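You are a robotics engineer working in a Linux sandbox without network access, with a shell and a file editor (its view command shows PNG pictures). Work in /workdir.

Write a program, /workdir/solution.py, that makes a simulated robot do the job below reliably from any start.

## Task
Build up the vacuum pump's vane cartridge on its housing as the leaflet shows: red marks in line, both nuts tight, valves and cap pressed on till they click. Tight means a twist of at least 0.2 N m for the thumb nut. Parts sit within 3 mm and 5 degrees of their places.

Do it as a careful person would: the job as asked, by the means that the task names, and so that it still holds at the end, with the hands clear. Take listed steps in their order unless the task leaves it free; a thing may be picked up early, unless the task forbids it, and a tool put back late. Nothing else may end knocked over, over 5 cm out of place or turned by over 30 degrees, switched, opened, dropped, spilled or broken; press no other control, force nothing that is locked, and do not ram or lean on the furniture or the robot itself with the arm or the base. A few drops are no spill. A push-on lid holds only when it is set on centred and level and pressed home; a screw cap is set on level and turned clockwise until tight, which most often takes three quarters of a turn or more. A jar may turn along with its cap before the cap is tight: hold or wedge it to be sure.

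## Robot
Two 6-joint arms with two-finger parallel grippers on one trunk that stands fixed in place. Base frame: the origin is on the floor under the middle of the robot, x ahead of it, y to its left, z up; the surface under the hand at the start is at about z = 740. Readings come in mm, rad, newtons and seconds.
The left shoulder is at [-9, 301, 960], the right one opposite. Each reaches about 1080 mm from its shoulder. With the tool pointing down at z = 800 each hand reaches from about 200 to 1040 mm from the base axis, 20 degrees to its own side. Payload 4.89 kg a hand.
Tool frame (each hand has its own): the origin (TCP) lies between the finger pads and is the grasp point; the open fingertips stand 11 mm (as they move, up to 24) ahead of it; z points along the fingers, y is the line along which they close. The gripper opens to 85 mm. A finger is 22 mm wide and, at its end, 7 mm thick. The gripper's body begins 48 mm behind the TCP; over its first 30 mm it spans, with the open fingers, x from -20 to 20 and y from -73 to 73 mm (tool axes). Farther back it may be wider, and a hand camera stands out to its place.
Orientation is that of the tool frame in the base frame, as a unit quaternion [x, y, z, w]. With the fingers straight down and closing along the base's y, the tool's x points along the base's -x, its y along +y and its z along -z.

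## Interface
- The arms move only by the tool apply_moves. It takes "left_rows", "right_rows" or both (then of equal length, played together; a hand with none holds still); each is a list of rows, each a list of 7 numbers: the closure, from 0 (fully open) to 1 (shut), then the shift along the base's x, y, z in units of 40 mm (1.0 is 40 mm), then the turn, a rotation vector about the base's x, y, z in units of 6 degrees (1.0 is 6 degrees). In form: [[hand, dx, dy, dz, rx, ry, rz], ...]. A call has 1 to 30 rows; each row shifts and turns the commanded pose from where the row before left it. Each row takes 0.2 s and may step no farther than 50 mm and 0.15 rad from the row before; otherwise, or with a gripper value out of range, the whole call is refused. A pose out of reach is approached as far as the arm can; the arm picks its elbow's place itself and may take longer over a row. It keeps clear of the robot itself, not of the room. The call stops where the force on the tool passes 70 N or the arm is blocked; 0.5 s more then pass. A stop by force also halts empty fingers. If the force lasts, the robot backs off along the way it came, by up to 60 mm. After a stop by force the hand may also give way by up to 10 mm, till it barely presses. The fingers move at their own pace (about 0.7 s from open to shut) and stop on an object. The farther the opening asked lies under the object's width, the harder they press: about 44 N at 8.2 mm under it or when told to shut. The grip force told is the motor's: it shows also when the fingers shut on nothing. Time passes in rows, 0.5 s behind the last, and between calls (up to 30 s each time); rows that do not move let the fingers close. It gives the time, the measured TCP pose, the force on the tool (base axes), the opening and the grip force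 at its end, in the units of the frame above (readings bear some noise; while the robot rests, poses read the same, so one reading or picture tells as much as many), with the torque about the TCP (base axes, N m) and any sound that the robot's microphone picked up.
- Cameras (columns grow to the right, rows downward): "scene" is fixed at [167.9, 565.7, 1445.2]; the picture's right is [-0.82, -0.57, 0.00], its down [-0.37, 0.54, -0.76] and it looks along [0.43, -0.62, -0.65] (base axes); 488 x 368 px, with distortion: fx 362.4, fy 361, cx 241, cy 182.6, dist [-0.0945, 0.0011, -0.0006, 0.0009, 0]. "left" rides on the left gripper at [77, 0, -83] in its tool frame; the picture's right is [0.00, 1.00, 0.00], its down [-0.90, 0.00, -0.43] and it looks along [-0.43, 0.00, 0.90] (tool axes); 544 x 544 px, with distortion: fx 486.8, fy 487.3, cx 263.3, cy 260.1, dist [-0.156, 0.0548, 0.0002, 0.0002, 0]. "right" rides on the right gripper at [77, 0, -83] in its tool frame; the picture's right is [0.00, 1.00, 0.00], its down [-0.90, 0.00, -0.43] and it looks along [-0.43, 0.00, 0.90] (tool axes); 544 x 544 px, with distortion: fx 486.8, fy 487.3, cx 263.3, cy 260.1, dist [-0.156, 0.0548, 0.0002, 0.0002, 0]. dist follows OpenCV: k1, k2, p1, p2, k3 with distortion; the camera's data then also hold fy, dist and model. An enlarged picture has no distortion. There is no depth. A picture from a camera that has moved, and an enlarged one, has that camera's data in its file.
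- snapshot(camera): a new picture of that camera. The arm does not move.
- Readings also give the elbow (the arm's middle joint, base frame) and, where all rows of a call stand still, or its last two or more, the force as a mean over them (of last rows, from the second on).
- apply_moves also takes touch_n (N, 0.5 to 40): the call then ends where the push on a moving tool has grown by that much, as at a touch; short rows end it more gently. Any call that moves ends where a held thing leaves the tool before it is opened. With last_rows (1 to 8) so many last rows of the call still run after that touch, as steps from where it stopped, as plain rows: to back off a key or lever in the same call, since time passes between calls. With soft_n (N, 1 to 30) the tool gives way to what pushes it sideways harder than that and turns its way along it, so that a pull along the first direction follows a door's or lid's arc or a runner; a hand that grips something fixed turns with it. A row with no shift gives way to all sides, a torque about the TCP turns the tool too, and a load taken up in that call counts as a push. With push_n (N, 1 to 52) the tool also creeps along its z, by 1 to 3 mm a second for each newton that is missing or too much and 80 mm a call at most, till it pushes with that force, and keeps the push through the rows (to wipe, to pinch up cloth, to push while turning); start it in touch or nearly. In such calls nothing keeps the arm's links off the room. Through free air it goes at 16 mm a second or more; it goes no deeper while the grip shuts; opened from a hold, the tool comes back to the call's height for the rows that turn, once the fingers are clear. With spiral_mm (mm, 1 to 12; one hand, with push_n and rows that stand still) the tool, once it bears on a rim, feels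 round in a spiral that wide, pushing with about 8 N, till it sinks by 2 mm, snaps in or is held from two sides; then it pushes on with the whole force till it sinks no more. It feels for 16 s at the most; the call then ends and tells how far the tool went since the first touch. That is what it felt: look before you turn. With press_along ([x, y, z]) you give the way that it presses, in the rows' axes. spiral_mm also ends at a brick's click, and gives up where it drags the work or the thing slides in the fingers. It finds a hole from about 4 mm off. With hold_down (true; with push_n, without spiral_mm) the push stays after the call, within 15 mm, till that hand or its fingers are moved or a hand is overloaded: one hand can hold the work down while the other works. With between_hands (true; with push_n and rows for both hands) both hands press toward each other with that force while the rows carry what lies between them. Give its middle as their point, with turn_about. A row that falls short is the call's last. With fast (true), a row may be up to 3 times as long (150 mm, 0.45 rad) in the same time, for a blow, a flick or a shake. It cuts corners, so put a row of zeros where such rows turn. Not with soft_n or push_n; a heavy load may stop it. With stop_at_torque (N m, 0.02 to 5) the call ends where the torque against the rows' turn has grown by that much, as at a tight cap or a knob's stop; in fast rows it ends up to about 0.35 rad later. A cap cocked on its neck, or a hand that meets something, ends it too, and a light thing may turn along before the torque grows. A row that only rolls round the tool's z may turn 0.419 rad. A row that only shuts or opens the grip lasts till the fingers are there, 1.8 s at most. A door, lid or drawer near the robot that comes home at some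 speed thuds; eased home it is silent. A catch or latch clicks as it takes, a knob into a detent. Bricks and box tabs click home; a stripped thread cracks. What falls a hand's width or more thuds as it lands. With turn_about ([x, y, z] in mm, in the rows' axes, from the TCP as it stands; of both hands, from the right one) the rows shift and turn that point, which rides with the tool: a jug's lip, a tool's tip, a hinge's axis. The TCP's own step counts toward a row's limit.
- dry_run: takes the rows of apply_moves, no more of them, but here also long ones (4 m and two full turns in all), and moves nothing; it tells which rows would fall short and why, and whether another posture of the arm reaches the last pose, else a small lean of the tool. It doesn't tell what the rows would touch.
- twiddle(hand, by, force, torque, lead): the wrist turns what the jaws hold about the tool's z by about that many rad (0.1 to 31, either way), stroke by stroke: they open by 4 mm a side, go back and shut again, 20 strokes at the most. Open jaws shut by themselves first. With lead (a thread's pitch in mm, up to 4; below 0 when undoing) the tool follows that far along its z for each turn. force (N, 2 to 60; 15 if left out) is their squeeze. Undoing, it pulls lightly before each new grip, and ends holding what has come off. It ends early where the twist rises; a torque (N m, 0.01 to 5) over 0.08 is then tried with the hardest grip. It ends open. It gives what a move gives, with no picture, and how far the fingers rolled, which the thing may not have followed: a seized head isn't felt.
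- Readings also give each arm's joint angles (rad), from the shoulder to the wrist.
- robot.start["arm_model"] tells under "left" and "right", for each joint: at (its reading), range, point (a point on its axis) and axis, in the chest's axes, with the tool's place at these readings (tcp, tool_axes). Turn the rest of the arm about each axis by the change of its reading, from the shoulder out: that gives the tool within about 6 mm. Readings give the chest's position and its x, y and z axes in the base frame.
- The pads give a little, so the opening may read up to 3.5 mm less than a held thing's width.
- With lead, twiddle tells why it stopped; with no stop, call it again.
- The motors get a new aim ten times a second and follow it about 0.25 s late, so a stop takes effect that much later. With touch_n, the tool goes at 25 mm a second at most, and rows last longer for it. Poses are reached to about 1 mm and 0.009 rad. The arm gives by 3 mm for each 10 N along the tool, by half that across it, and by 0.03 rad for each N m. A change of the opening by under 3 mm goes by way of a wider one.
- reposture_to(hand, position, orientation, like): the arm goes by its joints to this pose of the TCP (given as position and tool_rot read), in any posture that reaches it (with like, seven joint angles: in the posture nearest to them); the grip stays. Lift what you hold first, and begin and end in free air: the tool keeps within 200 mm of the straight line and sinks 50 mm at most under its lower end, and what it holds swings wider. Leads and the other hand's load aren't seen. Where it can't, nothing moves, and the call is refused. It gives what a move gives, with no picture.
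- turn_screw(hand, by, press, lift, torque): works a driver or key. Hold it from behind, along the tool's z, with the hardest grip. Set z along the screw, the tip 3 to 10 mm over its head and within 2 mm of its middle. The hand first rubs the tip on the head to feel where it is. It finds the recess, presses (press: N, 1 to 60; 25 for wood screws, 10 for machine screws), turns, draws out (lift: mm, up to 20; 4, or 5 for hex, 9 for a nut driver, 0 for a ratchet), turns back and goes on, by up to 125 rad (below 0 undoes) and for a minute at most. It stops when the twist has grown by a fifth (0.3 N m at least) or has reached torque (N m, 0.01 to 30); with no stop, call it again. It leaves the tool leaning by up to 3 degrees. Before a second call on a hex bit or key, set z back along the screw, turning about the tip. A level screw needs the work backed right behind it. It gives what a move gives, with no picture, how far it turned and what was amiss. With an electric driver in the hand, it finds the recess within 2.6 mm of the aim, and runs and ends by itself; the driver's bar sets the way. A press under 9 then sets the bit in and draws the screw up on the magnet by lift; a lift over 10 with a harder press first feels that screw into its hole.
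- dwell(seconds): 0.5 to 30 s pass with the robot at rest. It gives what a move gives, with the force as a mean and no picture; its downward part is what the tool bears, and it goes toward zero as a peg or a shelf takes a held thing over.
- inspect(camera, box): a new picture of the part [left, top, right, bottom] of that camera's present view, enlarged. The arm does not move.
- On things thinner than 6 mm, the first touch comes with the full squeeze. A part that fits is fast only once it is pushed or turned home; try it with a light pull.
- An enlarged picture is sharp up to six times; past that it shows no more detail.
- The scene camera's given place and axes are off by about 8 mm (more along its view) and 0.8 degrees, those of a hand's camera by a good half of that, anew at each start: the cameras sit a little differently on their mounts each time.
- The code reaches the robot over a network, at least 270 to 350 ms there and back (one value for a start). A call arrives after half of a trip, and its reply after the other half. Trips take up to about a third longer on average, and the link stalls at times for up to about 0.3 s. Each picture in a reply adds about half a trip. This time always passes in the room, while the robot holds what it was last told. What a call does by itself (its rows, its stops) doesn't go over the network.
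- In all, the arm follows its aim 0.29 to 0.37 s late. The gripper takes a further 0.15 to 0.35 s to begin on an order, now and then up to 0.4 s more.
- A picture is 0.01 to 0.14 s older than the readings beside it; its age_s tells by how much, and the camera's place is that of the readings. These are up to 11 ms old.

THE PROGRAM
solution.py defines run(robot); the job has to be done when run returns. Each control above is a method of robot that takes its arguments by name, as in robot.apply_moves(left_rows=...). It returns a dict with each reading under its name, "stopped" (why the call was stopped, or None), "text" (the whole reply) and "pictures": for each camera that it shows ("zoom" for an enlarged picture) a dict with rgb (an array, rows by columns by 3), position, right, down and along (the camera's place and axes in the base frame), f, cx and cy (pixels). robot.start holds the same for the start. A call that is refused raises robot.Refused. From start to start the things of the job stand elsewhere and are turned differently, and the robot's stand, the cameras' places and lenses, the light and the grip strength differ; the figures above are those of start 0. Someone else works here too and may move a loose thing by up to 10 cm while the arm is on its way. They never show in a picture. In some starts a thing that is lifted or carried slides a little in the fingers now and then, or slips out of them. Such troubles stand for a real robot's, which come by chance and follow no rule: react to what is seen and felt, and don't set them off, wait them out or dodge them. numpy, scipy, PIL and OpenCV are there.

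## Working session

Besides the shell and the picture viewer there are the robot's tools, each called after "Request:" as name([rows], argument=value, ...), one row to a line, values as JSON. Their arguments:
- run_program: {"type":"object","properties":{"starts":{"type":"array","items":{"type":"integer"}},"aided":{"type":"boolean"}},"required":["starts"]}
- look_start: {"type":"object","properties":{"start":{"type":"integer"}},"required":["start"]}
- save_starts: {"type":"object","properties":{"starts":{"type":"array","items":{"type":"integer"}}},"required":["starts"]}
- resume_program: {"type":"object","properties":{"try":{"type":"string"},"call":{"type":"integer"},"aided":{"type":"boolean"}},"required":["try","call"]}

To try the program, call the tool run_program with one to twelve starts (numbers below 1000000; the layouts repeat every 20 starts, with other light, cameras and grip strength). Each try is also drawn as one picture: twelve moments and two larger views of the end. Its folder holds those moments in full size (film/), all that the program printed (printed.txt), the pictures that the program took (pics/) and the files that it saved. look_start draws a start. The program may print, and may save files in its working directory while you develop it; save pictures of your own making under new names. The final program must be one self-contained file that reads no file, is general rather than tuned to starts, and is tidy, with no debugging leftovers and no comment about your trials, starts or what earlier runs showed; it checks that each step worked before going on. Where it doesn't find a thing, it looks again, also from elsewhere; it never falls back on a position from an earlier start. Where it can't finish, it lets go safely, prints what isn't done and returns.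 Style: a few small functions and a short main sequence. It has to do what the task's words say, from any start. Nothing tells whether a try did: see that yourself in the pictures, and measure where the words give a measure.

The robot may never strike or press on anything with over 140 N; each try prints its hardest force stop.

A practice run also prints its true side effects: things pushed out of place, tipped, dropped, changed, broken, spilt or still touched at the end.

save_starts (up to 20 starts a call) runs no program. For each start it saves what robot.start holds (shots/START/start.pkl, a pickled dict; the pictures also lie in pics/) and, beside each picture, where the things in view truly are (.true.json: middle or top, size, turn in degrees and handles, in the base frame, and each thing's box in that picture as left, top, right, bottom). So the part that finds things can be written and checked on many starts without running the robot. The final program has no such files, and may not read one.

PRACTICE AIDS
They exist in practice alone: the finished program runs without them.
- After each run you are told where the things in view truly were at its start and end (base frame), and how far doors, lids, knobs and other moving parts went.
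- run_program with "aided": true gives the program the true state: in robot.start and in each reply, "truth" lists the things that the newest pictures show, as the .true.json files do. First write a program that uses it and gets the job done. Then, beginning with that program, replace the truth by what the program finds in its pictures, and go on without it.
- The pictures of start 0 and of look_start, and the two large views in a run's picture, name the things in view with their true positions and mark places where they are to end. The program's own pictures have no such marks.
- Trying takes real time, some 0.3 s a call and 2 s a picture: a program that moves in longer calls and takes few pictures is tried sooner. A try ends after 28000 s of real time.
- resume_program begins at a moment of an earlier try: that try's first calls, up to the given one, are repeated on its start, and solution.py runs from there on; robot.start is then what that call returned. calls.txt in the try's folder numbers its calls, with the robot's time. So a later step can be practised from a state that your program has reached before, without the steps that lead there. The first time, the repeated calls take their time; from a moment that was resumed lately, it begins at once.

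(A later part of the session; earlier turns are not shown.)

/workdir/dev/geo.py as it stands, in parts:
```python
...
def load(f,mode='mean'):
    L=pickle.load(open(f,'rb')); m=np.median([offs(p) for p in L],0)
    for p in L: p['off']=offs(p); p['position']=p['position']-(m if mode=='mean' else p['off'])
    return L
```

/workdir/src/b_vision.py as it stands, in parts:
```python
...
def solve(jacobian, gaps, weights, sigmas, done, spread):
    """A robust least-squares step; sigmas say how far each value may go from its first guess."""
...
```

View /tmp/a.png

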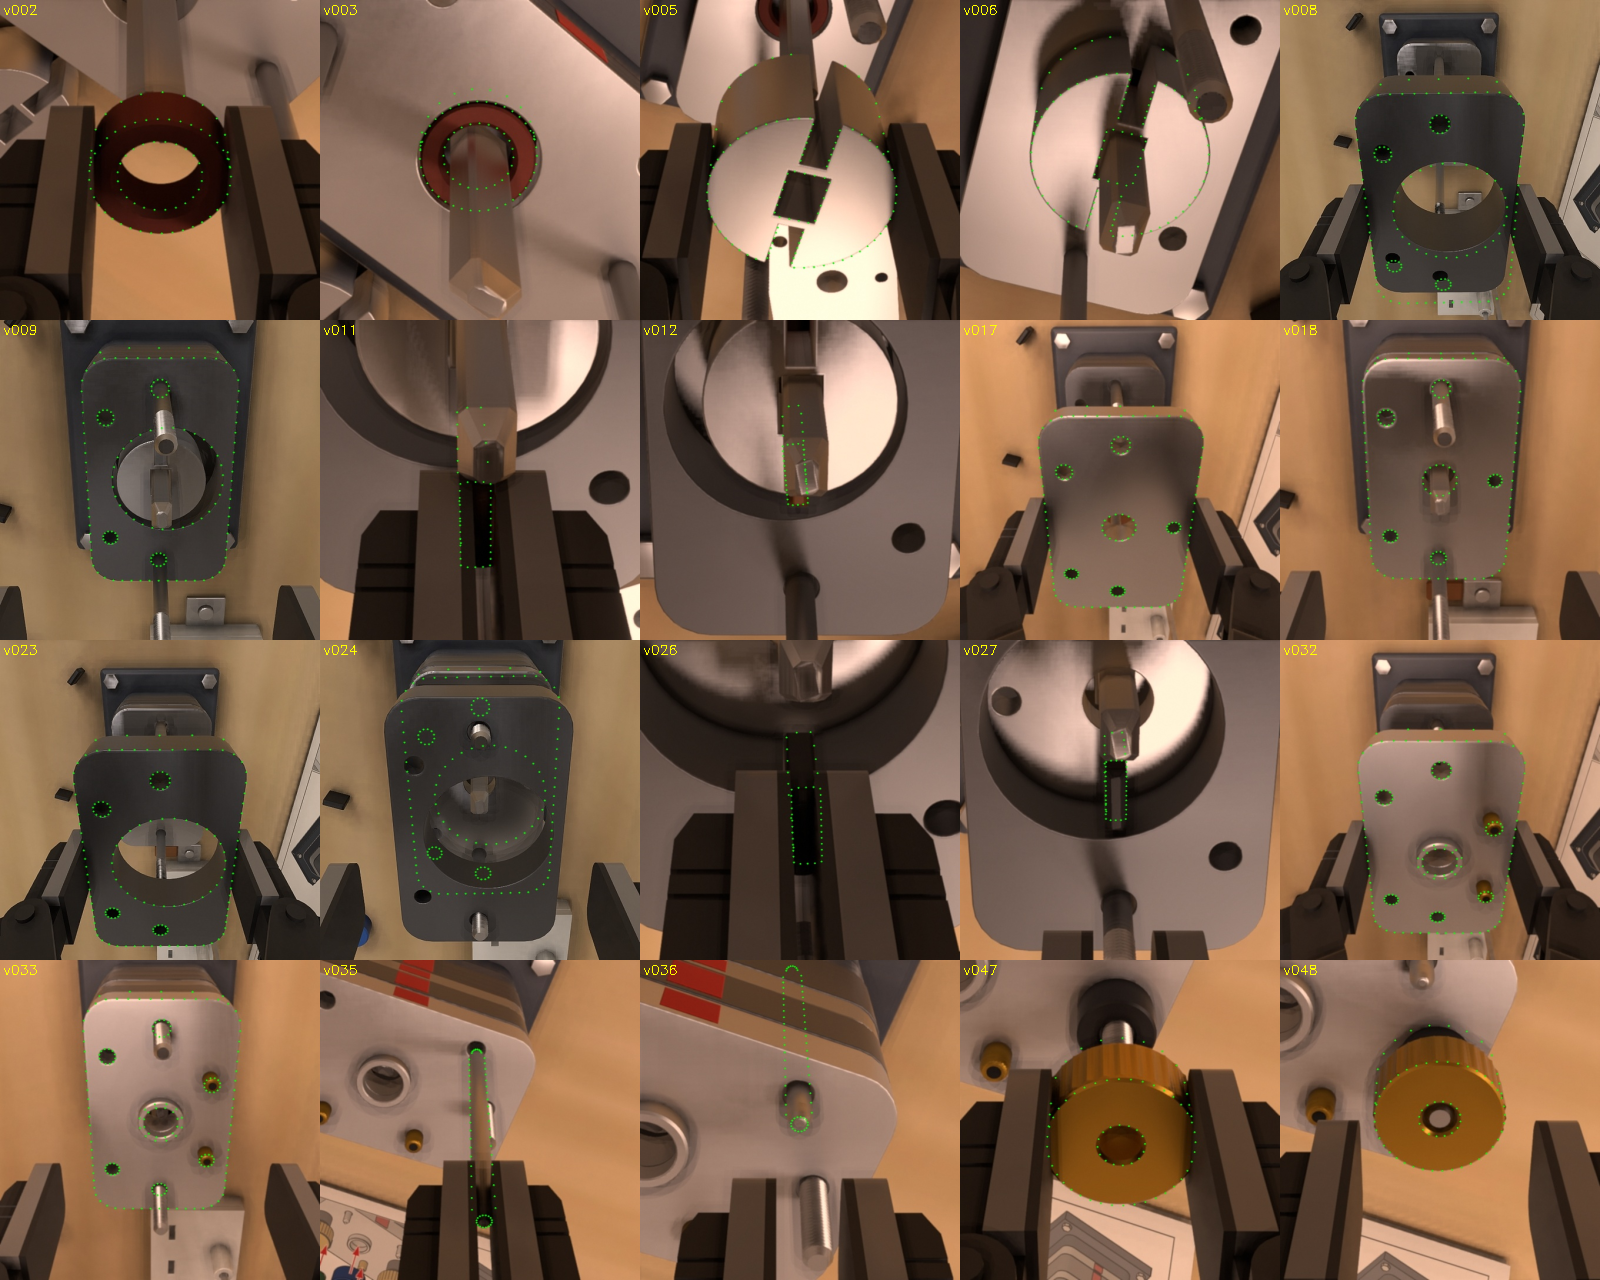

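```bash
cd /workdir && grep -v "^left_\|^right_\|^chest\|^fingers\|^strokes" runs/010_start16/printed.txt | cut -c1-150 | grep -v "pick\|gripped" | head -100; awk 'NR%40==0' runs/010_start16/calls.txt
```

```text
c32 right housing [816.13 -59.95 780.02] -90.23 0.72 
c58 left housing [816.14 -60.02 779.03] -89.82 0.77 
c73 travelled 1.74 50.00 None 21.00 
c82 in hand 21.00 [ 0.14  0.03 -0.75] [-0.22 -0.02  0.1 ] 0.72 [v2]
c82 off by [ 0.57 -0.7  -1.1 ] [0.03 0.15 0.05] 
c83 lowered 1.90 [-1.   0.7  5.2] False [] 
c84 lowered 1.60 [-1.6  0.8  6.3] False [] 
c87 seated [ 2.56 -2.6   9.86] [0. 0. 0.] 0.40 [v3]
c102 travelled 6.00 60.36 None 35.90 
c111 in hand 35.90 [-0.28  0.09  0.43] [0.1  0.29 0.23] 0.87 [v5]
c111 off by [ 0.75 -1.56 -0.41] [-0.13 -0.37  0.31] 
c112 lowered 8.99 [-0.3  0.1  0. ] True [] 
c113 lowered 0.79 [-0.5 -0.1  4.6] False [] 
c116 seated [1.11 0.15 1.83] [ 0.    0.   -0.08] 0.77 [v6]
c134 travelled 6.00 -90.23 None 57.90 
c142 in hand 57.90 [ 0.23 -0.05 -0.43] [0.15 0.07 0.11] 0.80 [v8]
c142 off by [ 0.26 -0.01 -0.2 ] [ 0.16 -0.32  0.06] 
c143 lowered -0.10 [-0.6 -0.4 -3.3] True [] 
c146 seated [ 0.06 -0.51  0.05] [ 0.    0.   -0.19] 0.68 [v9]
c163 travelled 0.06 89.77 None 3.90 
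c172 in hand 3.90 [-3.63  0.31  9.33] [0.05 1.67 0.12] 0.55 [v11]
c172 off by [ 0.29 -0.46  0.43] [-0.16  0.   -0.1 ] 
c173 lowered -0.48 [-0.5  0.2  0.9] False [] 
c176 seated [-0.83 -0.12  1.47] [0.   0.   3.07] 0.44 [v12]
c188 travelled 0.30 89.77 None 4.20 
c197 in hand 4.20 [-1.48 -0.94  0.17] [-0.3  -3.01  0.63] 0.46 [v14]
c197 off by [ 0.56 -0.32  0.1 ] [-0.   0.  -0.1] 
c198 lowered 0.20 [ 0.  -0.1 -0.2] False [] 
c201 seated [ 0.58 -1.4  -0.12] [ 0.    0.   -3.64] 0.17 [v15]
c218 travelled 3.21 -90.23 None 57.80 
c227 in hand 57.80 [ 0.52 -0.12 -0.52] [0.32 0.35 0.13] 0.78 [v17]
c227 off by [-0.03 -0.08  0.29] [ 0.16 -0.   -0.1 ] 
c228 lowered -0.01 [-0.7 -0.5 -3.4] True [] 
c231 seated [-0.05  0.4   0.38] [ 0.    0.   -0.26] 0.71 [v18]
c248 travelled 4.42 44.89 None 35.00 
c257 in hand 35.00 [ 0.48  0.05 -0.71] [0.14 0.45 0.31] 0.79 [v20]
c257 off by [-0.12  0.26  1.1 ] [0.03 0.25 0.03] 
c258 lowered 0.10 [ 2.2 -0.4  3.3] False [] 
c261 seated [ 0.25 -0.89  1.3 ] [ 0.    0.   -0.28] 0.81 [v21]
c278 travelled 4.01 90.18 None 58.00 
c287 in hand 58.00 [-0.54  0.07  0.36] [-0.31  0.18 -0.13] 0.76 [v23]
c287 off by [-0.63 -0.56  0.09] [ 0.08 -0.24 -0.1 ] 
c288 lowered 29.49 [-0.7  0.2 -2.1] True [] 
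c289 lowered 29.49 [ 0.4 -0.8 -1.1] True [] 
c292 seated [-1.87 -0.   -5.01] [0.   0.   0.24] 0.12 [v24]
c310 travelled 1.07 89.77 None 3.70 
c319 in hand 3.70 [-3.28  0.09  4.48] [ 0.21 -2.88 -0.9 ] 0.56 [v26]
c319 off by [ 0.45 -0.16  0.2 ] [ 0.08 -0.08 -0.1 ] 
c320 lowered -0.09 [-0.7  2.5  0.4] False [] 
c323 seated [ 0.92 -0.08  1.37] [ 0.    0.   -6.05] 0.42 [v27]
c339 travelled 0.66 -90.23 None 4.00 
c345 in hand 4.00 [-5.99  0.07 10.94] [0.02 1.4  0.17] 0.67 [v29]
c345 off by [ 0.24 -0.09  0.99] [ 0.   -0.    0.06] 
c346 lowered 7.89 [-0.2 -0.4  1.7] True [] 
c347 lowered 7.69 [ 0.7 -1.4 12.5] False [] 
c350 seated [-0.98 -0.52  0.31] [0.   0.   0.77] 0.60 [v30]
c364 travelled 1.88 89.77 None 58.20 
c372 in hand 58.20 [ 0.2  -0.03 -0.32] [-0.26  0.17  0.2 ] 0.76 [v32]
c372 off by [ 0.21 -0.14 -0.39] [ 0.08 -0.08 -0.1 ] 
c373 lowered 12.11 [-0.2  0.1 -1. ] True [] 
c374 lowered 11.31 [-1.7  0.9  1.1] True [] 
c377 seated [0.63 0.5  4.51] [0.   0.   0.21] 0.26 [v33]
c394 travelled 1.68 19.84 None 4.80 
c403 in hand 5.20 [ 3.16 -1.79 -0.32] [ 1.01  2.   -0.06] 0.56 [v35]
c403 off by [-0.61 -0.01 -0.9 ] [ 0.05 -0.26 -0.03] 
c404 lowered 45.80 [-0.2 -2.  -0.2] True [] 
c405 lowered 40.90 [0.5 0.1 0.9] True [] 
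c408 seated [0.11 0.48 1.07] [0. 0. 0.] 0.19 [v36]
c425 travelled 1.50 9.84 None 5.10 
c434 in hand 4.80 [-0.64 -0.28  0.86] [-0.08  0.07 -0.  ] 0.62 [v38]
c434 off by [ 0.14  0.65 -0.3 ] [0.36 0.23 0.03] 
c435 lowered 8.49 [-0.6 -0.2  1.5] True [] 
c436 lowered 8.19 [-0.4  0.8  1.5] True [] 
c439 seated [0.34 0.4  0.77] [0. 0. 0.] 0.14 [v39]
c451 travelled 3.97 19.43 None 15.60 
c459 in hand 15.60 [-1.18  0.04  1.24] [ 0.42 -0.03  0.  ] 0.68 [v41]
c459 off by [ 0.07 -0.27 -0.5 ] [0.16 0.3  0.02] 
c460 lowered 10.70 [-0.4  1.   0.6] True [] 
c461 lowered 6.80 [-0.7 -0.3 13. ] False [] 
c464 seated [0.5  0.56 1.37] [0. 0. 0.] 0.37 [v42]
c476 travelled 2.37 9.66 None 15.10 
c484 in hand 15.10 [-0.92  0.03  1.11] [-0.22 -0.26  0.01] 0.73 [v44]
c484 off by [-0.08  0.16  0.2 ] [ 0.15 -0.33  0.1 ] 
c485 lowered 12.30 [-0.1  0.3 -0.1] True [] 
c486 lowered 7.70 [0.2 0.7 1.3] True [] 
c489 seated [-0.37  0.9   1.74] [0. 0. 0.] 0.39 [v45]
c506 travelled 6.00 19.77 None 23.10 
c515 in hand 23.10 [-2.23 -0.01  1.74] [ 0.25 -3.4   0.11] 0.64 [v47]
c515 off by [-0.12 -0.84  1.1 ] [-0.11  0.1  -0.32] 
c516 lowered 11.20 [-0.2 -0.4  0.6] True [] 
c517 lowered 9.70 [ 0.  -0.2 -0.2] True [] 
c518   ! twiddle the grip shut on nothing [] 
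c518 twiddled 13.90 t: 895.5
stopped: the grip shut on nothing 
c521 seated [ 1.16 -1.12  8.27] [0. 0. 0.] 0.79 [v48]
c537 travelled 5.50 9.68 None 23.60 
c541 in hand 23.60 [-3.25 -0.13  3.26] [ 0.42 -4.01  0.06] 0.64 [v50]
c541 off by [-0.13  0.14  0.1 ] [-0.02 -0.23 -0.04] 
c542 lowered 14.10 [ 0.4 -0.2  0.4] True [] 
c543 lowered 11.80 [ 0.4 -0.2 -1.2] True [] 
40 68.7 s apply_moves
80 168.0 s dwell
120 240.4 s apply_moves
160 302.4 s apply_moves
200 361.6 s apply_moves
240 425.9 s apply_moves
280 489.4 s apply_moves
320 550.6 s apply_moves
360 614.4 s dwell
400 674.8 s apply_moves
440 736.0 s apply_moves
480 798.3 s apply_moves
520 898.5 s apply_moves
560 1020.9 s apply_moves
600 1083.5 s inspect
```

```bash
cd /workdir && cp solution.py dev/solution_run010.py && cat > dev/exp_head.py <<'EOF'
import numpy as np, re, pickle, cv2
np.set_printoptions(precision=2, suppress=True, linewidth=200)
class X:
    def __init__(s, robot, side, closure):
        s.r, s.side, s.g = robot, side, closure
        s.t = robot.start.get("t", 0); s.last = robot.start
    def show(s, tag, r):
        h = s.side; s.last = r
        extra = [l for l in r["text"].split("\n") if not re.match(r"(t:|left_|right_|chest)", l)]
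        print(tag, "dt %.1f" % (r["t"] - s.t), np.array(r[h + "_position"]), np.array(r[h + "_tool_rot"]) * 100, "F", np.array(r[h + "_wrist_force"]), "T", np.array(r[h + "_wrist_torque"]), "w", r[h + "_width"], extra, flush=True)
        s.t = r["t"]; return r
    def go(s, tag, d=(0, 0, 0), rot=(0, 0, 0), n=1, still=0, **o):
        rows = [[s.g, *[float(v) / 40 / n for v in d], *[float(v) / 6 / n for v in rot]]] * n + [[s.g, 0, 0, 0, 0, 0, 0]] * still
        return s.show(tag, s.r.apply_moves(**{s.side + "_rows": rows}, **o))
    @property
    def p(s): return np.array(s.last[s.side + "_position"])
EOF
cat dev/exp_head.py > solution.py; cat >> solution.py <<'EOF'
def run(robot):
    print(list(robot.start.keys()))
    x = X(robot, "right", 1 - 12 / 85.3)
    x.go("still")
    r = x.go("spiral", push_n=10, spiral_mm=2)
    print({k: v for k, v in r.items() if not k.startswith(("left", "right", "chest", "text"))})
    p0 = x.p
    for off in ((1.5, 0), (0, 1.5), (-1.5, -1.0)):
        x.go("up", p0 + (0, 0, 9) - x.p)
        x.go("side", (*off, 0))
        x.go("down", (0, 0, -11), n=3, touch_n=5)
        x.go("spiral", push_n=10, spiral_mm=3)
    x.go("up", p0 + (0, 0, 9) - x.p)
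    x.go("spiral from air", push_n=10, spiral_mm=3)
    x.go("up", p0 + (0, 0, 90) - x.p, n=3)
    for k in range(8):
        x.go("fine y", (0, 0.3, 0))
    for k in range(8):
        x.go("fine x", (0.3, 0, 0))
    x.go("still")
    x.go("big", (-80, 0, 0), n=2)
    x.go("still")
    x.go("big+1", (80, 0, 0), n=2, still=1)
    x.go("still")
    x.go("big+2", (-80, 0, 0), n=2, still=2)
    x.go("still")
EOF
```

```text
(no output)
```

Request:
resume_program(try="010_start16", call=83)

```text
start 16: the program ran to its end; ended at 287 s after 40 calls; force stops 0; side effects: vp seal is still touched; picture: runs/011_start16/film.png
truly, at the start (base frame, mm): shaft seal middle [596.0, -225.0, 744.0], turned -13.0 degrees; tall rotor middle [776.0, 226.0, 752.0], turned 18.0 degrees; tall stator middle [690.0, -123.0, 752.0], turned -69.0 degrees; tall vane middle [828.0, -206.0, 764.0], turned -90.0 degrees; tall vane middle [828.0, -242.0, 764.0], turned -90.0 degrees; short rotor middle [571.0, 30.0, 748.0], turned -85.0 degrees; short stator middle [660.0, 133.0, 748.0], turned -118.0 degrees; short vane middle [662.0, -222.0, 748.0], turned 155.0 degrees; short vane middle [898.0, -128.0, 748.0], turned 6.0 degrees; middle plate middle [779.0, 65.0, 745.0], turned 77.0 degrees; end cover middle [559.0, -98.0, 749.0], turned -124.0 degrees; dowel pin middle [864.0, -224.0, 794.0], turned -90.0 degrees; spacer collar middle [675.0, -260.0, 745.0], turned -167.0 degrees; dowel pin middle [864.0, -296.0, 794.0], turned -90.0 degrees; spacer collar middle [929.0, -355.0, 745.0], turned 162.0 degrees; thumb nut middle [646.0, 44.0, 747.0], turned 140.0 degrees
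truly, at the end (base frame, mm): shaft seal middle [739.0, -57.0, 872.0], turned 30.0 degrees; tall rotor middle [776.0, 226.0, 752.0], turned 18.0 degrees; tall stator middle [690.0, -123.0, 752.0], turned -69.0 degrees; short rotor middle [571.0, 30.0, 748.0], turned -85.0 degrees; short stator middle [660.0, 133.0, 748.0], turned -118.0 degrees; short vane middle [662.0, -222.0, 748.0], turned 155.0 degrees; short vane middle [898.0, -128.0, 748.0], turned 6.0 degrees; middle plate middle [779.0, 65.0, 745.0], turned 77.0 degrees; end cover middle [559.0, -98.0, 749.0], turned -124.0 degrees; dowel pin middle [864.0, -224.0, 794.0], turned -90.0 degrees; spacer collar middle [675.0, -260.0, 745.0], turned -167.0 degrees; thumb nut middle [646.0, 44.0, 747.0], turned 140.0 degrees; thumb nut middle [618.0, -315.0, 747.0], turned -111.0 degrees; bearing cap middle [542.0, -286.0, 746.0], turned -8.0 degrees; pump leaflet middle [1023.0, -69.0, 873.0], turned -90.0 degrees; spreader disc middle [676.0, 400.0, 745.0], turned -90.0 degrees
nts allow a turn about the tool's z of: [3.491, -2.443]"]
fine x dt 1.2 [817.7 -57.9 894.8] [-38.1  92.4  -0.7  -0.2] F [ 0.3 -0.7 -0.1] T [ 0.04  0.   -0.02] w 21.2 ["right joints allow a turn about the tool's z of: [3.491, -2.443]"]
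fine x dt 1.2 [817.7 -57.9 894.8] [-38.1  92.4  -0.7  -0.2] F [-0.2  0.1  0. ] T [ 0.02  0.   -0.01] w 21.2 ["right joints allow a turn about the tool's z of: [3.491, -2.443]"]
fine x dt 1.2 [817.7 -57.9 894.8] [-38.1  92.4  -0.7  -0.2] F [-0.2 -0.1 -0.3] T [0.02 0.02 0.01] w 21.2 ["right joints allow a turn about the tool's z of: [3.491, -2.443]"]
fine x dt 1.1 [817.6 -57.9 893.7] [-38.1  92.4  -0.7  -0.2] F [0.3 0.  0.2] T [-0.01 -0.03 -0.02] w 21.2 ["right joints allow a turn about the tool's z of: [3.491, -2.443]"]
fine x dt 1.2 [817.6 -57.9 893.7] [-38.1  92.4  -0.7  -0.2] F [ 0.   0.2 -0.1] T [ 0.   -0.01  0.01] w 21.2 ["right joints allow a turn about the tool's z of: [3.491, -2.443]"]
fine x dt 1.2 [817.6 -57.9 893.7] [-38.1  92.4  -0.7  -0.2] F [0.1 0.  0.3] T [ 0.04  0.01 -0.01] w 21.2 ["right joints allow a turn about the tool's z of: [3.491, -2.443]"]
fine x dt 1.2 [818.6 -57.5 893.7] [-38.1  92.4  -0.7  -0.2] F [ 0.   0.1 -0.4] T [0.02 0.02 0.02] w 21.2 ["right joints allow a turn about the tool's z of: [3.491, -2.443]"]
still dt 1.2 [818.6 -57.5 893.7] [-38.1  92.4  -0.7  -0.2] F [ 0.7 -0.2 -0.1] T [-0.02  0.01  0.03] w 21.2 ["right joints allow a turn about the tool's z of: [3.491, -2.443]"]
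big dt 1.4 [738.1 -58.1 892.2] [-38.1  92.4  -0.7  -0.2] F [ 0.4 -0.7  0.7] T [-0.04  0.02  0.01] w 21.2 ["right joints allow a turn about the tool's z of: [3.491, -2.443]"]
still dt 1.2 [738.4 -58.  892.5] [-38.1  92.4  -0.7  -0.2] F [-0.1  0.  -0.6] T [0.01 0.01 0.03] w 21.2 ["right joints allow a turn about the tool's z of: [3.491, -2.443]"]
big+1 dt 1.6 [818.6 -60.5 892.4] [-38.1  92.4  -0.7  -0.2] F [-0.4  0.1  0.4] T [-0.04 -0.01  0.01] w 21.2 ["right joints allow a turn about the tool's z of: [3.491, -2.443]"]
still dt 1.2 [818.6 -60.5 892.6] [-38.1  92.4  -0.7  -0.2] F [-0.3  0.8  0.2] T [0.   0.02 0.  ] w 21.2 ["right joints allow a turn about the tool's z of: [3.491, -2.443]"]
big+2 dt 1.8 [738.1 -57.5 894.7] [-38.1  92.4  -0.7  -0.2] F [-0.1 -0.3 -0.4] T [0. 0. 0.] w 21.2 ["right joints allow a turn about the tool's z of: [3.491, -2.443]"]
still dt 1.2 [738.2 -57.4 894.7] [-38.1  92.4  -0.7  -0.2] F [-0.1  0.4 -0.4] T [-0.03  0.01 -0.05] w 21.2 ["right joints allow a turn about the tool's z of: [3.491, -2.443]"]
```

```bash
cd /workdir; ls runs | tail -3; cat runs/011*/printed.txt | cut -c1-420
```

```text
010_start0
010_start16
011_start16
['stopped', 'text', 't', 'left_position', 'left_tool_rot', 'left_wrist_force', 'left_wrist_torque', 'left_width', 'left_gripper_force', 'left_joint angles', 'left_elbow', 'right_position', 'right_tool_rot', 'right_wrist_force', 'right_wrist_torque', 'right_width', 'right_gripper_force', 'right_joint angles', 'right_elbow', "right joints allow a turn about the tool's z of", 'chest position', 'chest axes', 'pictures', 
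still dt 1.2 [816.3 -60.7 807.8] [-42.2  90.7   0.3  -0.4] F [0.3 1.  3.8] T [ 0.01 -0.01 -0.03] w 21.2 ["right joints allow a turn about the tool's z of: [3.491, -2.443]"]
spiral dt 17.4 [816.5 -58.7 804.1] [-42.5  90.5   0.    0.3] F [1.6 0.7 6. ] T [0.03 0.04 0.  ] w 21.2 ["right joints allow a turn about the tool's z of: [3.665, -2.443]", 'the right tool went since the first touch: [0.2, 2.0, -3.6]']
{'stopped': None, 't': 187.4, 'the right tool went since the first touch': [0.2, 2.0, -3.6], 'pictures': {}}
up dt 1.2 [816.1 -58.3 808.9] [-42.4  90.6  -0.2   0.1] F [ 2.  -2.4 -1.5] T [-0.02 -0.04 -0.03] w 21.2 ["right joints allow a turn about the tool's z of: [3.665, -2.443]"]
side dt 1.2 [816.7 -58.4 809.6] [-42.4  90.6  -0.1   0. ] F [-1.2 -1.3  0.4] T [-0.05  0.05  0.01] w 21.2 ["right joints allow a turn about the tool's z of: [3.665, -2.443]"]
down dt 1.7 [817.1 -58.8 804.2] [-42.4  90.6   0.    0.1] F [-1.4 -1.  -0.3] T [-0.02  0.01  0.01] w 21.2 ["right joints allow a turn about the tool's z of: [3.665, -2.443]", "stopped in row 3 (right hand): the force on the tool changed by as much as was asked; the commanded pose now lies on the row's line, as far along as the tool got"]
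spiral dt 5.9 [815.6 -59.8 804.3] [-43.   90.3   0.2   0.9] F [0.  0.4 1.6] T [0.02 0.   0.02] w 21.2 ["right joints allow a turn about the tool's z of: [3.665, -2.443]", 'the right tool went since the first touch: [-1.3, -1.0, 0.2]', 'stopped in row 1 (right hand): it sank and bears again, or is held from two sides; the commanded pose is now the measured one']
up dt 1.2 [817.  -59.1 811.9] [-43.   90.3   0.1   0.7] F [-1.6 -3.4 -1.1] T [-0.03  0.05 -0.01] w 21.2 ["right joints allow a turn about the tool's z of: [3.665, -2.443]"]
side dt 1.2 [816.3 -58.5 812.3] [-43.   90.3   0.1   0.7] F [ 0.2 -3.6 -1.5] T [-0.06  0.02  0.01] w 21.2 ["right joints allow a turn about the tool's z of: [3.665, -2.443]"]
down dt 1.4 [816.5 -58.5 811.8] [-42.9  90.3   0.1   0.5] F [-2.7 -1.1  0.4] T [-0.03  0.03 -0.01] w 21.2 ["right joints allow a turn about the tool's z of: [3.665, -2.443]", "stopped in row 3 (right hand): the force on the tool changed by as much as was asked; the commanded pose now lies on the row's line, as far along as the tool got"]
spiral dt 14.4 [816.9 -60.1 804.3] [-41.9  90.8   0.8   0.6] F [0.1 1.8 0.7] T [-0.01 -0.01  0.01] w 21.2 ["right joints allow a turn about the tool's z of: [3.491, -2.443]", 'the right tool went since the first touch: [0.3, -1.4, -1.6]', 'stopped in row 1 (right hand): it sank and bears again, or is held from two sides; the commanded pose is now the measured one']
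up dt 1.2 [816.7 -59.1 812.4] [-42.   90.8   0.8   0.6] F [-0.1  0.2  0.1] T [0.02 0.01 0.01] w 21.2 ["right joints allow a turn about the tool's z of: [3.491, -2.443]"]
side dt 1.1 [815.7 -59.5 812.7] [-41.9  90.8   0.8   0.6] F [ 0.4 -0.4  0.4] T [-0.03  0.01 -0.02] w 21.2 ["right joints allow a turn about the tool's z of: [3.491, -2.443]"]
down dt 1.8 [815.2 -59.9 806.4] [-41.9  90.8   0.7   0.5] F [0.4 0.2 0. ] T [0.02 0.   0.  ] w 21.2 ["right joints allow a turn about the tool's z of: [3.491, -2.443]", "stopped in row 3 (right hand): the force on the tool changed by as much as was asked; the commanded pose now lies on the row's line, as far along as the tool got"]
spiral dt 17.5 [815.3 -61.1 804.2] [-39.1  92.    0.9   1.4] F [ 2.3 15.9  5.3] T [ 0.33 -0.07 -0.02] w 21.2 ["right joints allow a turn about the tool's z of: [3.491, -2.443]", 'the right tool went since the first touch: [-0.1, -1.3, -1.4]']
up dt 1.2 [815.3 -61.4 808.4] [-39.2  92.    0.4   0.7] F [ 3.5  7.9 -4.7] T [ 0.15 -0.04  0.01] w 21.2 ["right joints allow a turn about the tool's z of: [3.491, -2.443]"]
spiral from air dt 17.8 [816.3 -60.1 804.4] [-38.2  92.4  -0.6   0. ] F [0.9 4.1 0.6] T [0.09 0.   0.  ] w 21.2 ["right joints allow a turn about the tool's z of: [3.491, -2.443]", 'the right tool went since the first touch: [0.4, 1.4, -1.3]']
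up dt 1.6 [817.2 -60.  893.7] [-38.1  92.4  -0.7  -0.2] F [-0.1 -0.2  0.2] T [-0.04 -0.01  0.01] w 21.2 ["right joints allow a turn about the tool's z of: [3.491, -2.443]"]
fine y dt 1.2 [817.5 -60.1 893.6] [-38.1  92.4  -0.7  -0.2] F [ 0.2  0.8 -0.2] T [-0.04  0.03  0.  ] w 21.2 ["right joints allow a turn about the tool's z of: [3.491, -2.443]"]
fine y dt 1.2 [817.  -59.1 893.6] [-38.1  92.4  -0.7  -0.2] F [-0.1 -0.2  0.5] T [-0.01  0.01 -0.02] w 21.2 ["right joints allow a turn about the tool's z of: [3.491, -2.443]"]
fine y dt 1.1 [817.  -59.1 893.7] [-38.1  92.4  -0.7  -0.2] F [ 0.5 -0.1  0.3] T [-0.01  0.02  0.02] w 21.2 ["right joints allow a turn about the tool's z of: [3.491, -2.443]"]
fine y dt 1.2 [817.  -59.1 893.7] [-38.1  92.4  -0.7  -0.2] F [ 0.6 -0.4  0.8] T [0.02 0.   0.  ] w 21.2 ["right joints allow a turn about the tool's z of: [3.491, -2.443]"]
fine y dt 1.2 [817.  -59.1 893.7] [-38.1  92.4  -0.7  -0.2] F [0.4 0.7 1. ] T [ 0.01 -0.01  0.  ] w 21.2 ["right joints allow a turn about the tool's z of: [3.491, -2.443]"]
fine y dt 1.2 [817.  -59.1 893.7] [-38.1  92.4  -0.7  -0.2] F [ 0.  -0.7  0.7] T [-0.02  0.01 -0.01] w 21.2 ["right joints allow a turn about the tool's z of: [3.491, -2.443]"]
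fine y dt 1.2 [816.7 -58.2 893.7] [-38.1  92.4  -0.7  -0.2] F [ 0.  -0.4  1.1] T [ 0.02 -0.04 -0.01] w 21.2 ["right joints allow a turn about the tool's z of: [3.491, -2.443]"]
fine y dt 1.2 [816.7 -58.2 893.7] [-38.1  92.4  -0.7  -0.2] F [ 0.1 -0.4  0.5] T [0.   0.   0.01] w 21.2 ["right joints allow a turn about the tool's z of: [3.491, -2.443]"]
fine x dt 1.2 [816.7 -58.2 893.8] [-38.1  92.4  -0.7  -0.2] F [-0.1  0.4  0.3] T [0.05 0.   0.  ] w 21.2 ["right joints allow a turn about the tool's z of: [3.491, -2.443]"]
fine x dt 1.2 [817.7 -57.9 894.8] [-38.1  92.4  -0.7  -0.2] F [ 0.3 -0.7 -0.1] T [ 0.04  0.   -0.02] w 21.2 ["right joints allow a turn about the tool's z of: [3.491, -2.443]"]
fine x dt 1.2 [817.7 -57.9 894.8] [-38.1  92.4  -0.7  -0.2] F [-0.2  0.1  0. ] T [ 0.02  0.   -0.01] w 21.2 ["right joints allow a turn about the tool's z of: [3.491, -2.443]"]
fine x dt 1.2 [817.7 -57.9 894.8] [-38.1  92.4  -0.7  -0.2] F [-0.2 -0.1 -0.3] T [0.02 0.02 0.01] w 21.2 ["right joints allow a turn about the tool's z of: [3.491, -2.443]"]
fine x dt 1.1 [817.6 -57.9 893.7] [-38.1  92.4  -0.7  -0.2] F [0.3 0.  0.2] T [-0.01 -0.03 -0.02] w 21.2 ["right joints allow a turn about the tool's z of: [3.491, -2.443]"]
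fine x dt 1.2 [817.6 -57.9 893.7] [-38.1  92.4  -0.7  -0.2] F [ 0.   0.2 -0.1] T [ 0.   -0.01  0.01] w 21.2 ["right joints allow a turn about the tool's z of: [3.491, -2.443]"]
fine x dt 1.2 [817.6 -57.9 893.7] [-38.1  92.4  -0.7  -0.2] F [0.1 0.  0.3] T [ 0.04  0.01 -0.01] w 21.2 ["right joints allow a turn about the tool's z of: [3.491, -2.443]"]
fine x dt 1.2 [818.6 -57.5 893.7] [-38.1  92.4  -0.7  -0.2] F [ 0.   0.1 -0.4] T [0.02 0.02 0.02] w 21.2 ["right joints allow a turn about the tool's z of: [3.491, -2.443]"]
still dt 1.2 [818.6 -57.5 893.7] [-38.1  92.4  -0.7  -0.2] F [ 0.7 -0.2 -0.1] T [-0.02  0.01  0.03] w 21.2 ["right joints allow a turn about the tool's z of: [3.491, -2.443]"]
big dt 1.4 [738.1 -58.1 892.2] [-38.1  92.4  -0.7  -0.2] F [ 0.4 -0.7  0.7] T [-0.04  0.02  0.01] w 21.2 ["right joints allow a turn about the tool's z of: [3.491, -2.443]"]
still dt 1.2 [738.4 -58.  892.5] [-38.1  92.4  -0.7  -0.2] F [-0.1  0.  -0.6] T [0.01 0.01 0.03] w 21.2 ["right joints allow a turn about the tool's z of: [3.491, -2.443]"]
big+1 dt 1.6 [818.6 -60.5 892.4] [-38.1  92.4  -0.7  -0.2] F [-0.4  0.1  0.4] T [-0.04 -0.01  0.01] w 21.2 ["right joints allow a turn about the tool's z of: [3.491, -2.443]"]
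still dt 1.2 [818.6 -60.5 892.6] [-38.1  92.4  -0.7  -0.2] F [-0.3  0.8  0.2] T [0.   0.02 0.  ] w 21.2 ["right joints allow a turn about the tool's z of: [3.491, -2.443]"]
big+2 dt 1.8 [738.1 -57.5 894.7] [-38.1  92.4  -0.7  -0.2] F [-0.1 -0.3 -0.4] T [0. 0. 0.] w 21.2 ["right joints allow a turn about the tool's z of: [3.491, -2.443]"]
still dt 1.2 [738.2 -57.4 894.7] [-38.1  92.4  -0.7  -0.2] F [-0.1  0.4 -0.4] T [-0.03  0.01 -0.05] w 21.2 ["right joints allow a turn about the tool's z of: [3.491, -2.443]"]
```

```bash
cd /workdir && cat > solution.py <<'EOF'
import numpy as np, pickle
def run(robot):
    log = []; cmd = np.array(robot.start["right_position"], float)
    rng = np.random.default_rng(0)
    def go(d, n=1, still=0):
        nonlocal cmd
        d = np.array(d, float); cmd = cmd + d
        r = robot.apply_moves(right_rows=[[0, *map(float, d / 40 / n), 0, 0, 0]] * n + [[0] * 7] * still)
        log.append((cmd.copy(), d, r["right_position"], r["right_tool_rot"], r["right_joint angles"], r["t"]))
    go(np.array([716, -60, 930]) - cmd, 12, 1)
    for k in range(14): go((0, 0.4, 0))
    for k in range(14): go((0, -0.4, 0))
    for k in range(6):
        go((-80, 0, 0), 2, 1); go((80, 0, 0), 2 + 4 * (k % 2), 1)
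    for k in range(4):
        go((0, 0, 40), 2, 1); go((0, 0, -40), 2, 1)
    for k in range(30): go(rng.normal(0, 1.0, 3) - 0.3 * (cmd - [716, -60, 930]))
    pickle.dump((log, robot.start["arm_model"], robot.start["chest position"]), open("log.pkl", "wb"))
EOF
```

```text
(no output)
```

Request:
run_program(starts=[0], aided=true)

```text
start 0: the program ran to its end; ended at 103 s after 79 calls; force stops 0; side effects: none; picture: runs/012_start0/film.png
truly, at the start (base frame, mm): shaft seal middle [790.0, -172.0, 744.0], turned 15.0 degrees; tall rotor middle [780.0, -56.0, 752.0], turned -8.0 degrees; tall stator middle [534.0, 112.0, 752.0], turned -99.0 degrees; tall vane middle [728.0, -206.0, 764.0], turned -90.0 degrees; tall vane middle [728.0, -242.0, 764.0], turned -90.0 degrees; short rotor middle [660.0, 209.0, 748.0], turned -47.0 degrees; short stator middle [565.0, 302.0, 748.0], turned -32.0 degrees; short vane middle [629.0, -102.0, 748.0], turned -17.0 degrees; short vane middle [653.0, -1.0, 748.0], turned 47.0 degrees; middle plate middle [658.0, 76.0, 745.0], turned 112.0 degrees; end cover middle [544.0, -347.0, 749.0], turned 80.0 degrees; dowel pin middle [764.0, -224.0, 794.0], turned -90.0 degrees; spacer collar middle [575.0, -249.0, 745.0], turned -172.0 degrees; dowel pin middle [764.0, -296.0, 794.0], turned -90.0 degrees; spacer collar middle [508.0, -438.0, 745.0], turned 32.0 degrees; thumb nut middle [501.0, -75.0, 747.0], turned -77.0 degrees
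truly, at the end (base frame, mm): shaft seal middle [790.0, -172.0, 744.0], turned 15.0 degrees; tall rotor middle [780.0, -56.0, 752.0], turned -8.0 degrees; tall stator middle [534.0, 112.0, 752.0], turned -99.0 degrees; tall vane middle [728.0, -206.0, 764.0], turned -90.0 degrees; tall vane middle [728.0, -242.0, 764.0], turned -90.0 degrees; short rotor middle [660.0, 209.0, 748.0], turned -47.0 degrees; short stator middle [565.0, 302.0, 748.0], turned -32.0 degrees; short vane middle [629.0, -102.0, 748.0], turned -17.0 degrees; short vane middle [653.0, -1.0, 748.0], turned 47.0 degrees; middle plate middle [658.0, 76.0, 745.0], turned 112.0 degrees; end cover middle [544.0, -347.0, 749.0], turned 80.0 degrees; dowel pin middle [764.0, -224.0, 794.0], turned -90.0 degrees; spacer collar middle [575.0, -249.0, 745.0], turned -172.0 degrees; dowel pin middle [764.0, -296.0, 794.0], turned -90.0 degrees; thumb nut middle [501.0, -75.0, 747.0], turned -77.0 degrees; thumb nut middle [770.0, -392.0, 747.0], turned 99.0 degrees
```

```bash
cd /workdir; cat > dev/t_joint.py <<'EOF'
import pickle,glob,numpy as np
from scipy.spatial.transform import Rotation as R
np.set_printoptions(precision=2,suppress=True,linewidth=200)
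log,M,chest=pickle.load(open(sorted(glob.glob('/workdir/runs/012*/log.pkl'))[0],'rb'))
M=M['right']; print(M)
def fk(q):
    T=np.eye(4)
    for a,at,p,ax in zip(q,M['at'],M['point'],M['axis']):
        A=np.eye(4); A[:3,:3]=R.from_rotvec(np.array(ax)/np.linalg.norm(ax)*(a-at)).as_matrix(); A[:3,3]=np.array(p)-A[:3,:3]@p; T=T@A
    return T[:3,:3]@M['tcp']+T[:3,3]+chest, T[:3,:3]
q0=np.array(log[0][4]); act=[0,1,3,4,5,6]
p0,R0=fk(q0); J=[]
for i in act:
    q=q0.copy(); q[i]+=1e-5; p,Rm=fk(q); J.append(np.r_[p-p0,R.from_matrix(Rm@R0.T).as_rotvec()]/1e-5)
J=np.array(J).T; print(J*np.radians(.1))
for cmd,d,p,quat,q,t in log:
    e=np.array(p)-cmd; rv=(R.from_quat(quat)*R.from_quat([0,1,0,0]).inv()).as_rotvec()
    print(d,'err',e,'rot',np.degrees(rv),'dq err deg',np.degrees(np.linalg.solve(J,np.r_[e,rv])),'q',np.round((np.array(q)-q0)[act]*1000).astype(int))
EOF
python3 dev/t_joint.py
```

```text
{'at': [-0.28728, -0.07871, 0.0, 1.71252, 1.6338, 1.5708, -0.28746], 'range': [[-2.96706, 2.96706], [-1.65806, 1.95477], [0.0, 0.0], [0.03491, 2.86234], [-1.15192, 4.76475], [-2.96706, 2.96706], [-3.05433, 3.05433]], 'point': [[60.0, -420.0, 0.0], [99.1, -287.7, 0.0], [99.1, -287.7, 0.0], [30.0, -403.8, 423.7], [405.1, -514.7, 399.0], [441.1, -392.9, 399.0], [537.0, -421.2, 299.0]], 'axis': [[0.0, 0.0, 1.0], [0.2834, 0.959, 0.0], [0.0, 0.0, 0.0], [0.2834, 0.959, 0.0], [-0.2834, -0.959, 0.0], [-0.959, 0.2834, 0.0], [0.0, 0.0, -1.0]], 'slides': [False, False, False, False, False, False, False], 'tcp': [537.0, -421.2, 156.9], 'tool_axes': [[-1.0, 0.0, 0.0], [0.0, 1.0, 0.0], [0.0, 0.0, -1.0]]}/workdir/dev/t_joint.py:9: RuntimeWarning: invalid value encountered in divide
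  A=np.eye(4); A[:3,:3]=R.from_rotvec(np.array(ax)/np.linalg.norm(ax)*(a-at)).as_matrix(); A[:3,3]=np.array(p)-A[:3,:3]@p; T=T@A
numpy/linalg/_linalg.py:2431: RuntimeWarning: invalid value encountered in det
  r = _umath_linalg.det(a, signature=signature)
Traceback (most recent call last):
  File "/workdir/dev/t_joint.py", line 14, in <module>
    q=q0.copy(); q[i]+=1e-5; p,Rm=fk(q); J.append(np.r_[p-p0,R.from_matrix(Rm@R0.T).as_rotvec()]/1e-5)
                                                             ~~~~~~~~~~~~~^^^^^^^^^
  File "scipy/spatial/transform/_rotation.pyx", line 1159, in scipy.spatial.transform._rotation.Rotation.from_matrix
numpy.linalg.LinAlgError: SVD did not converge
```

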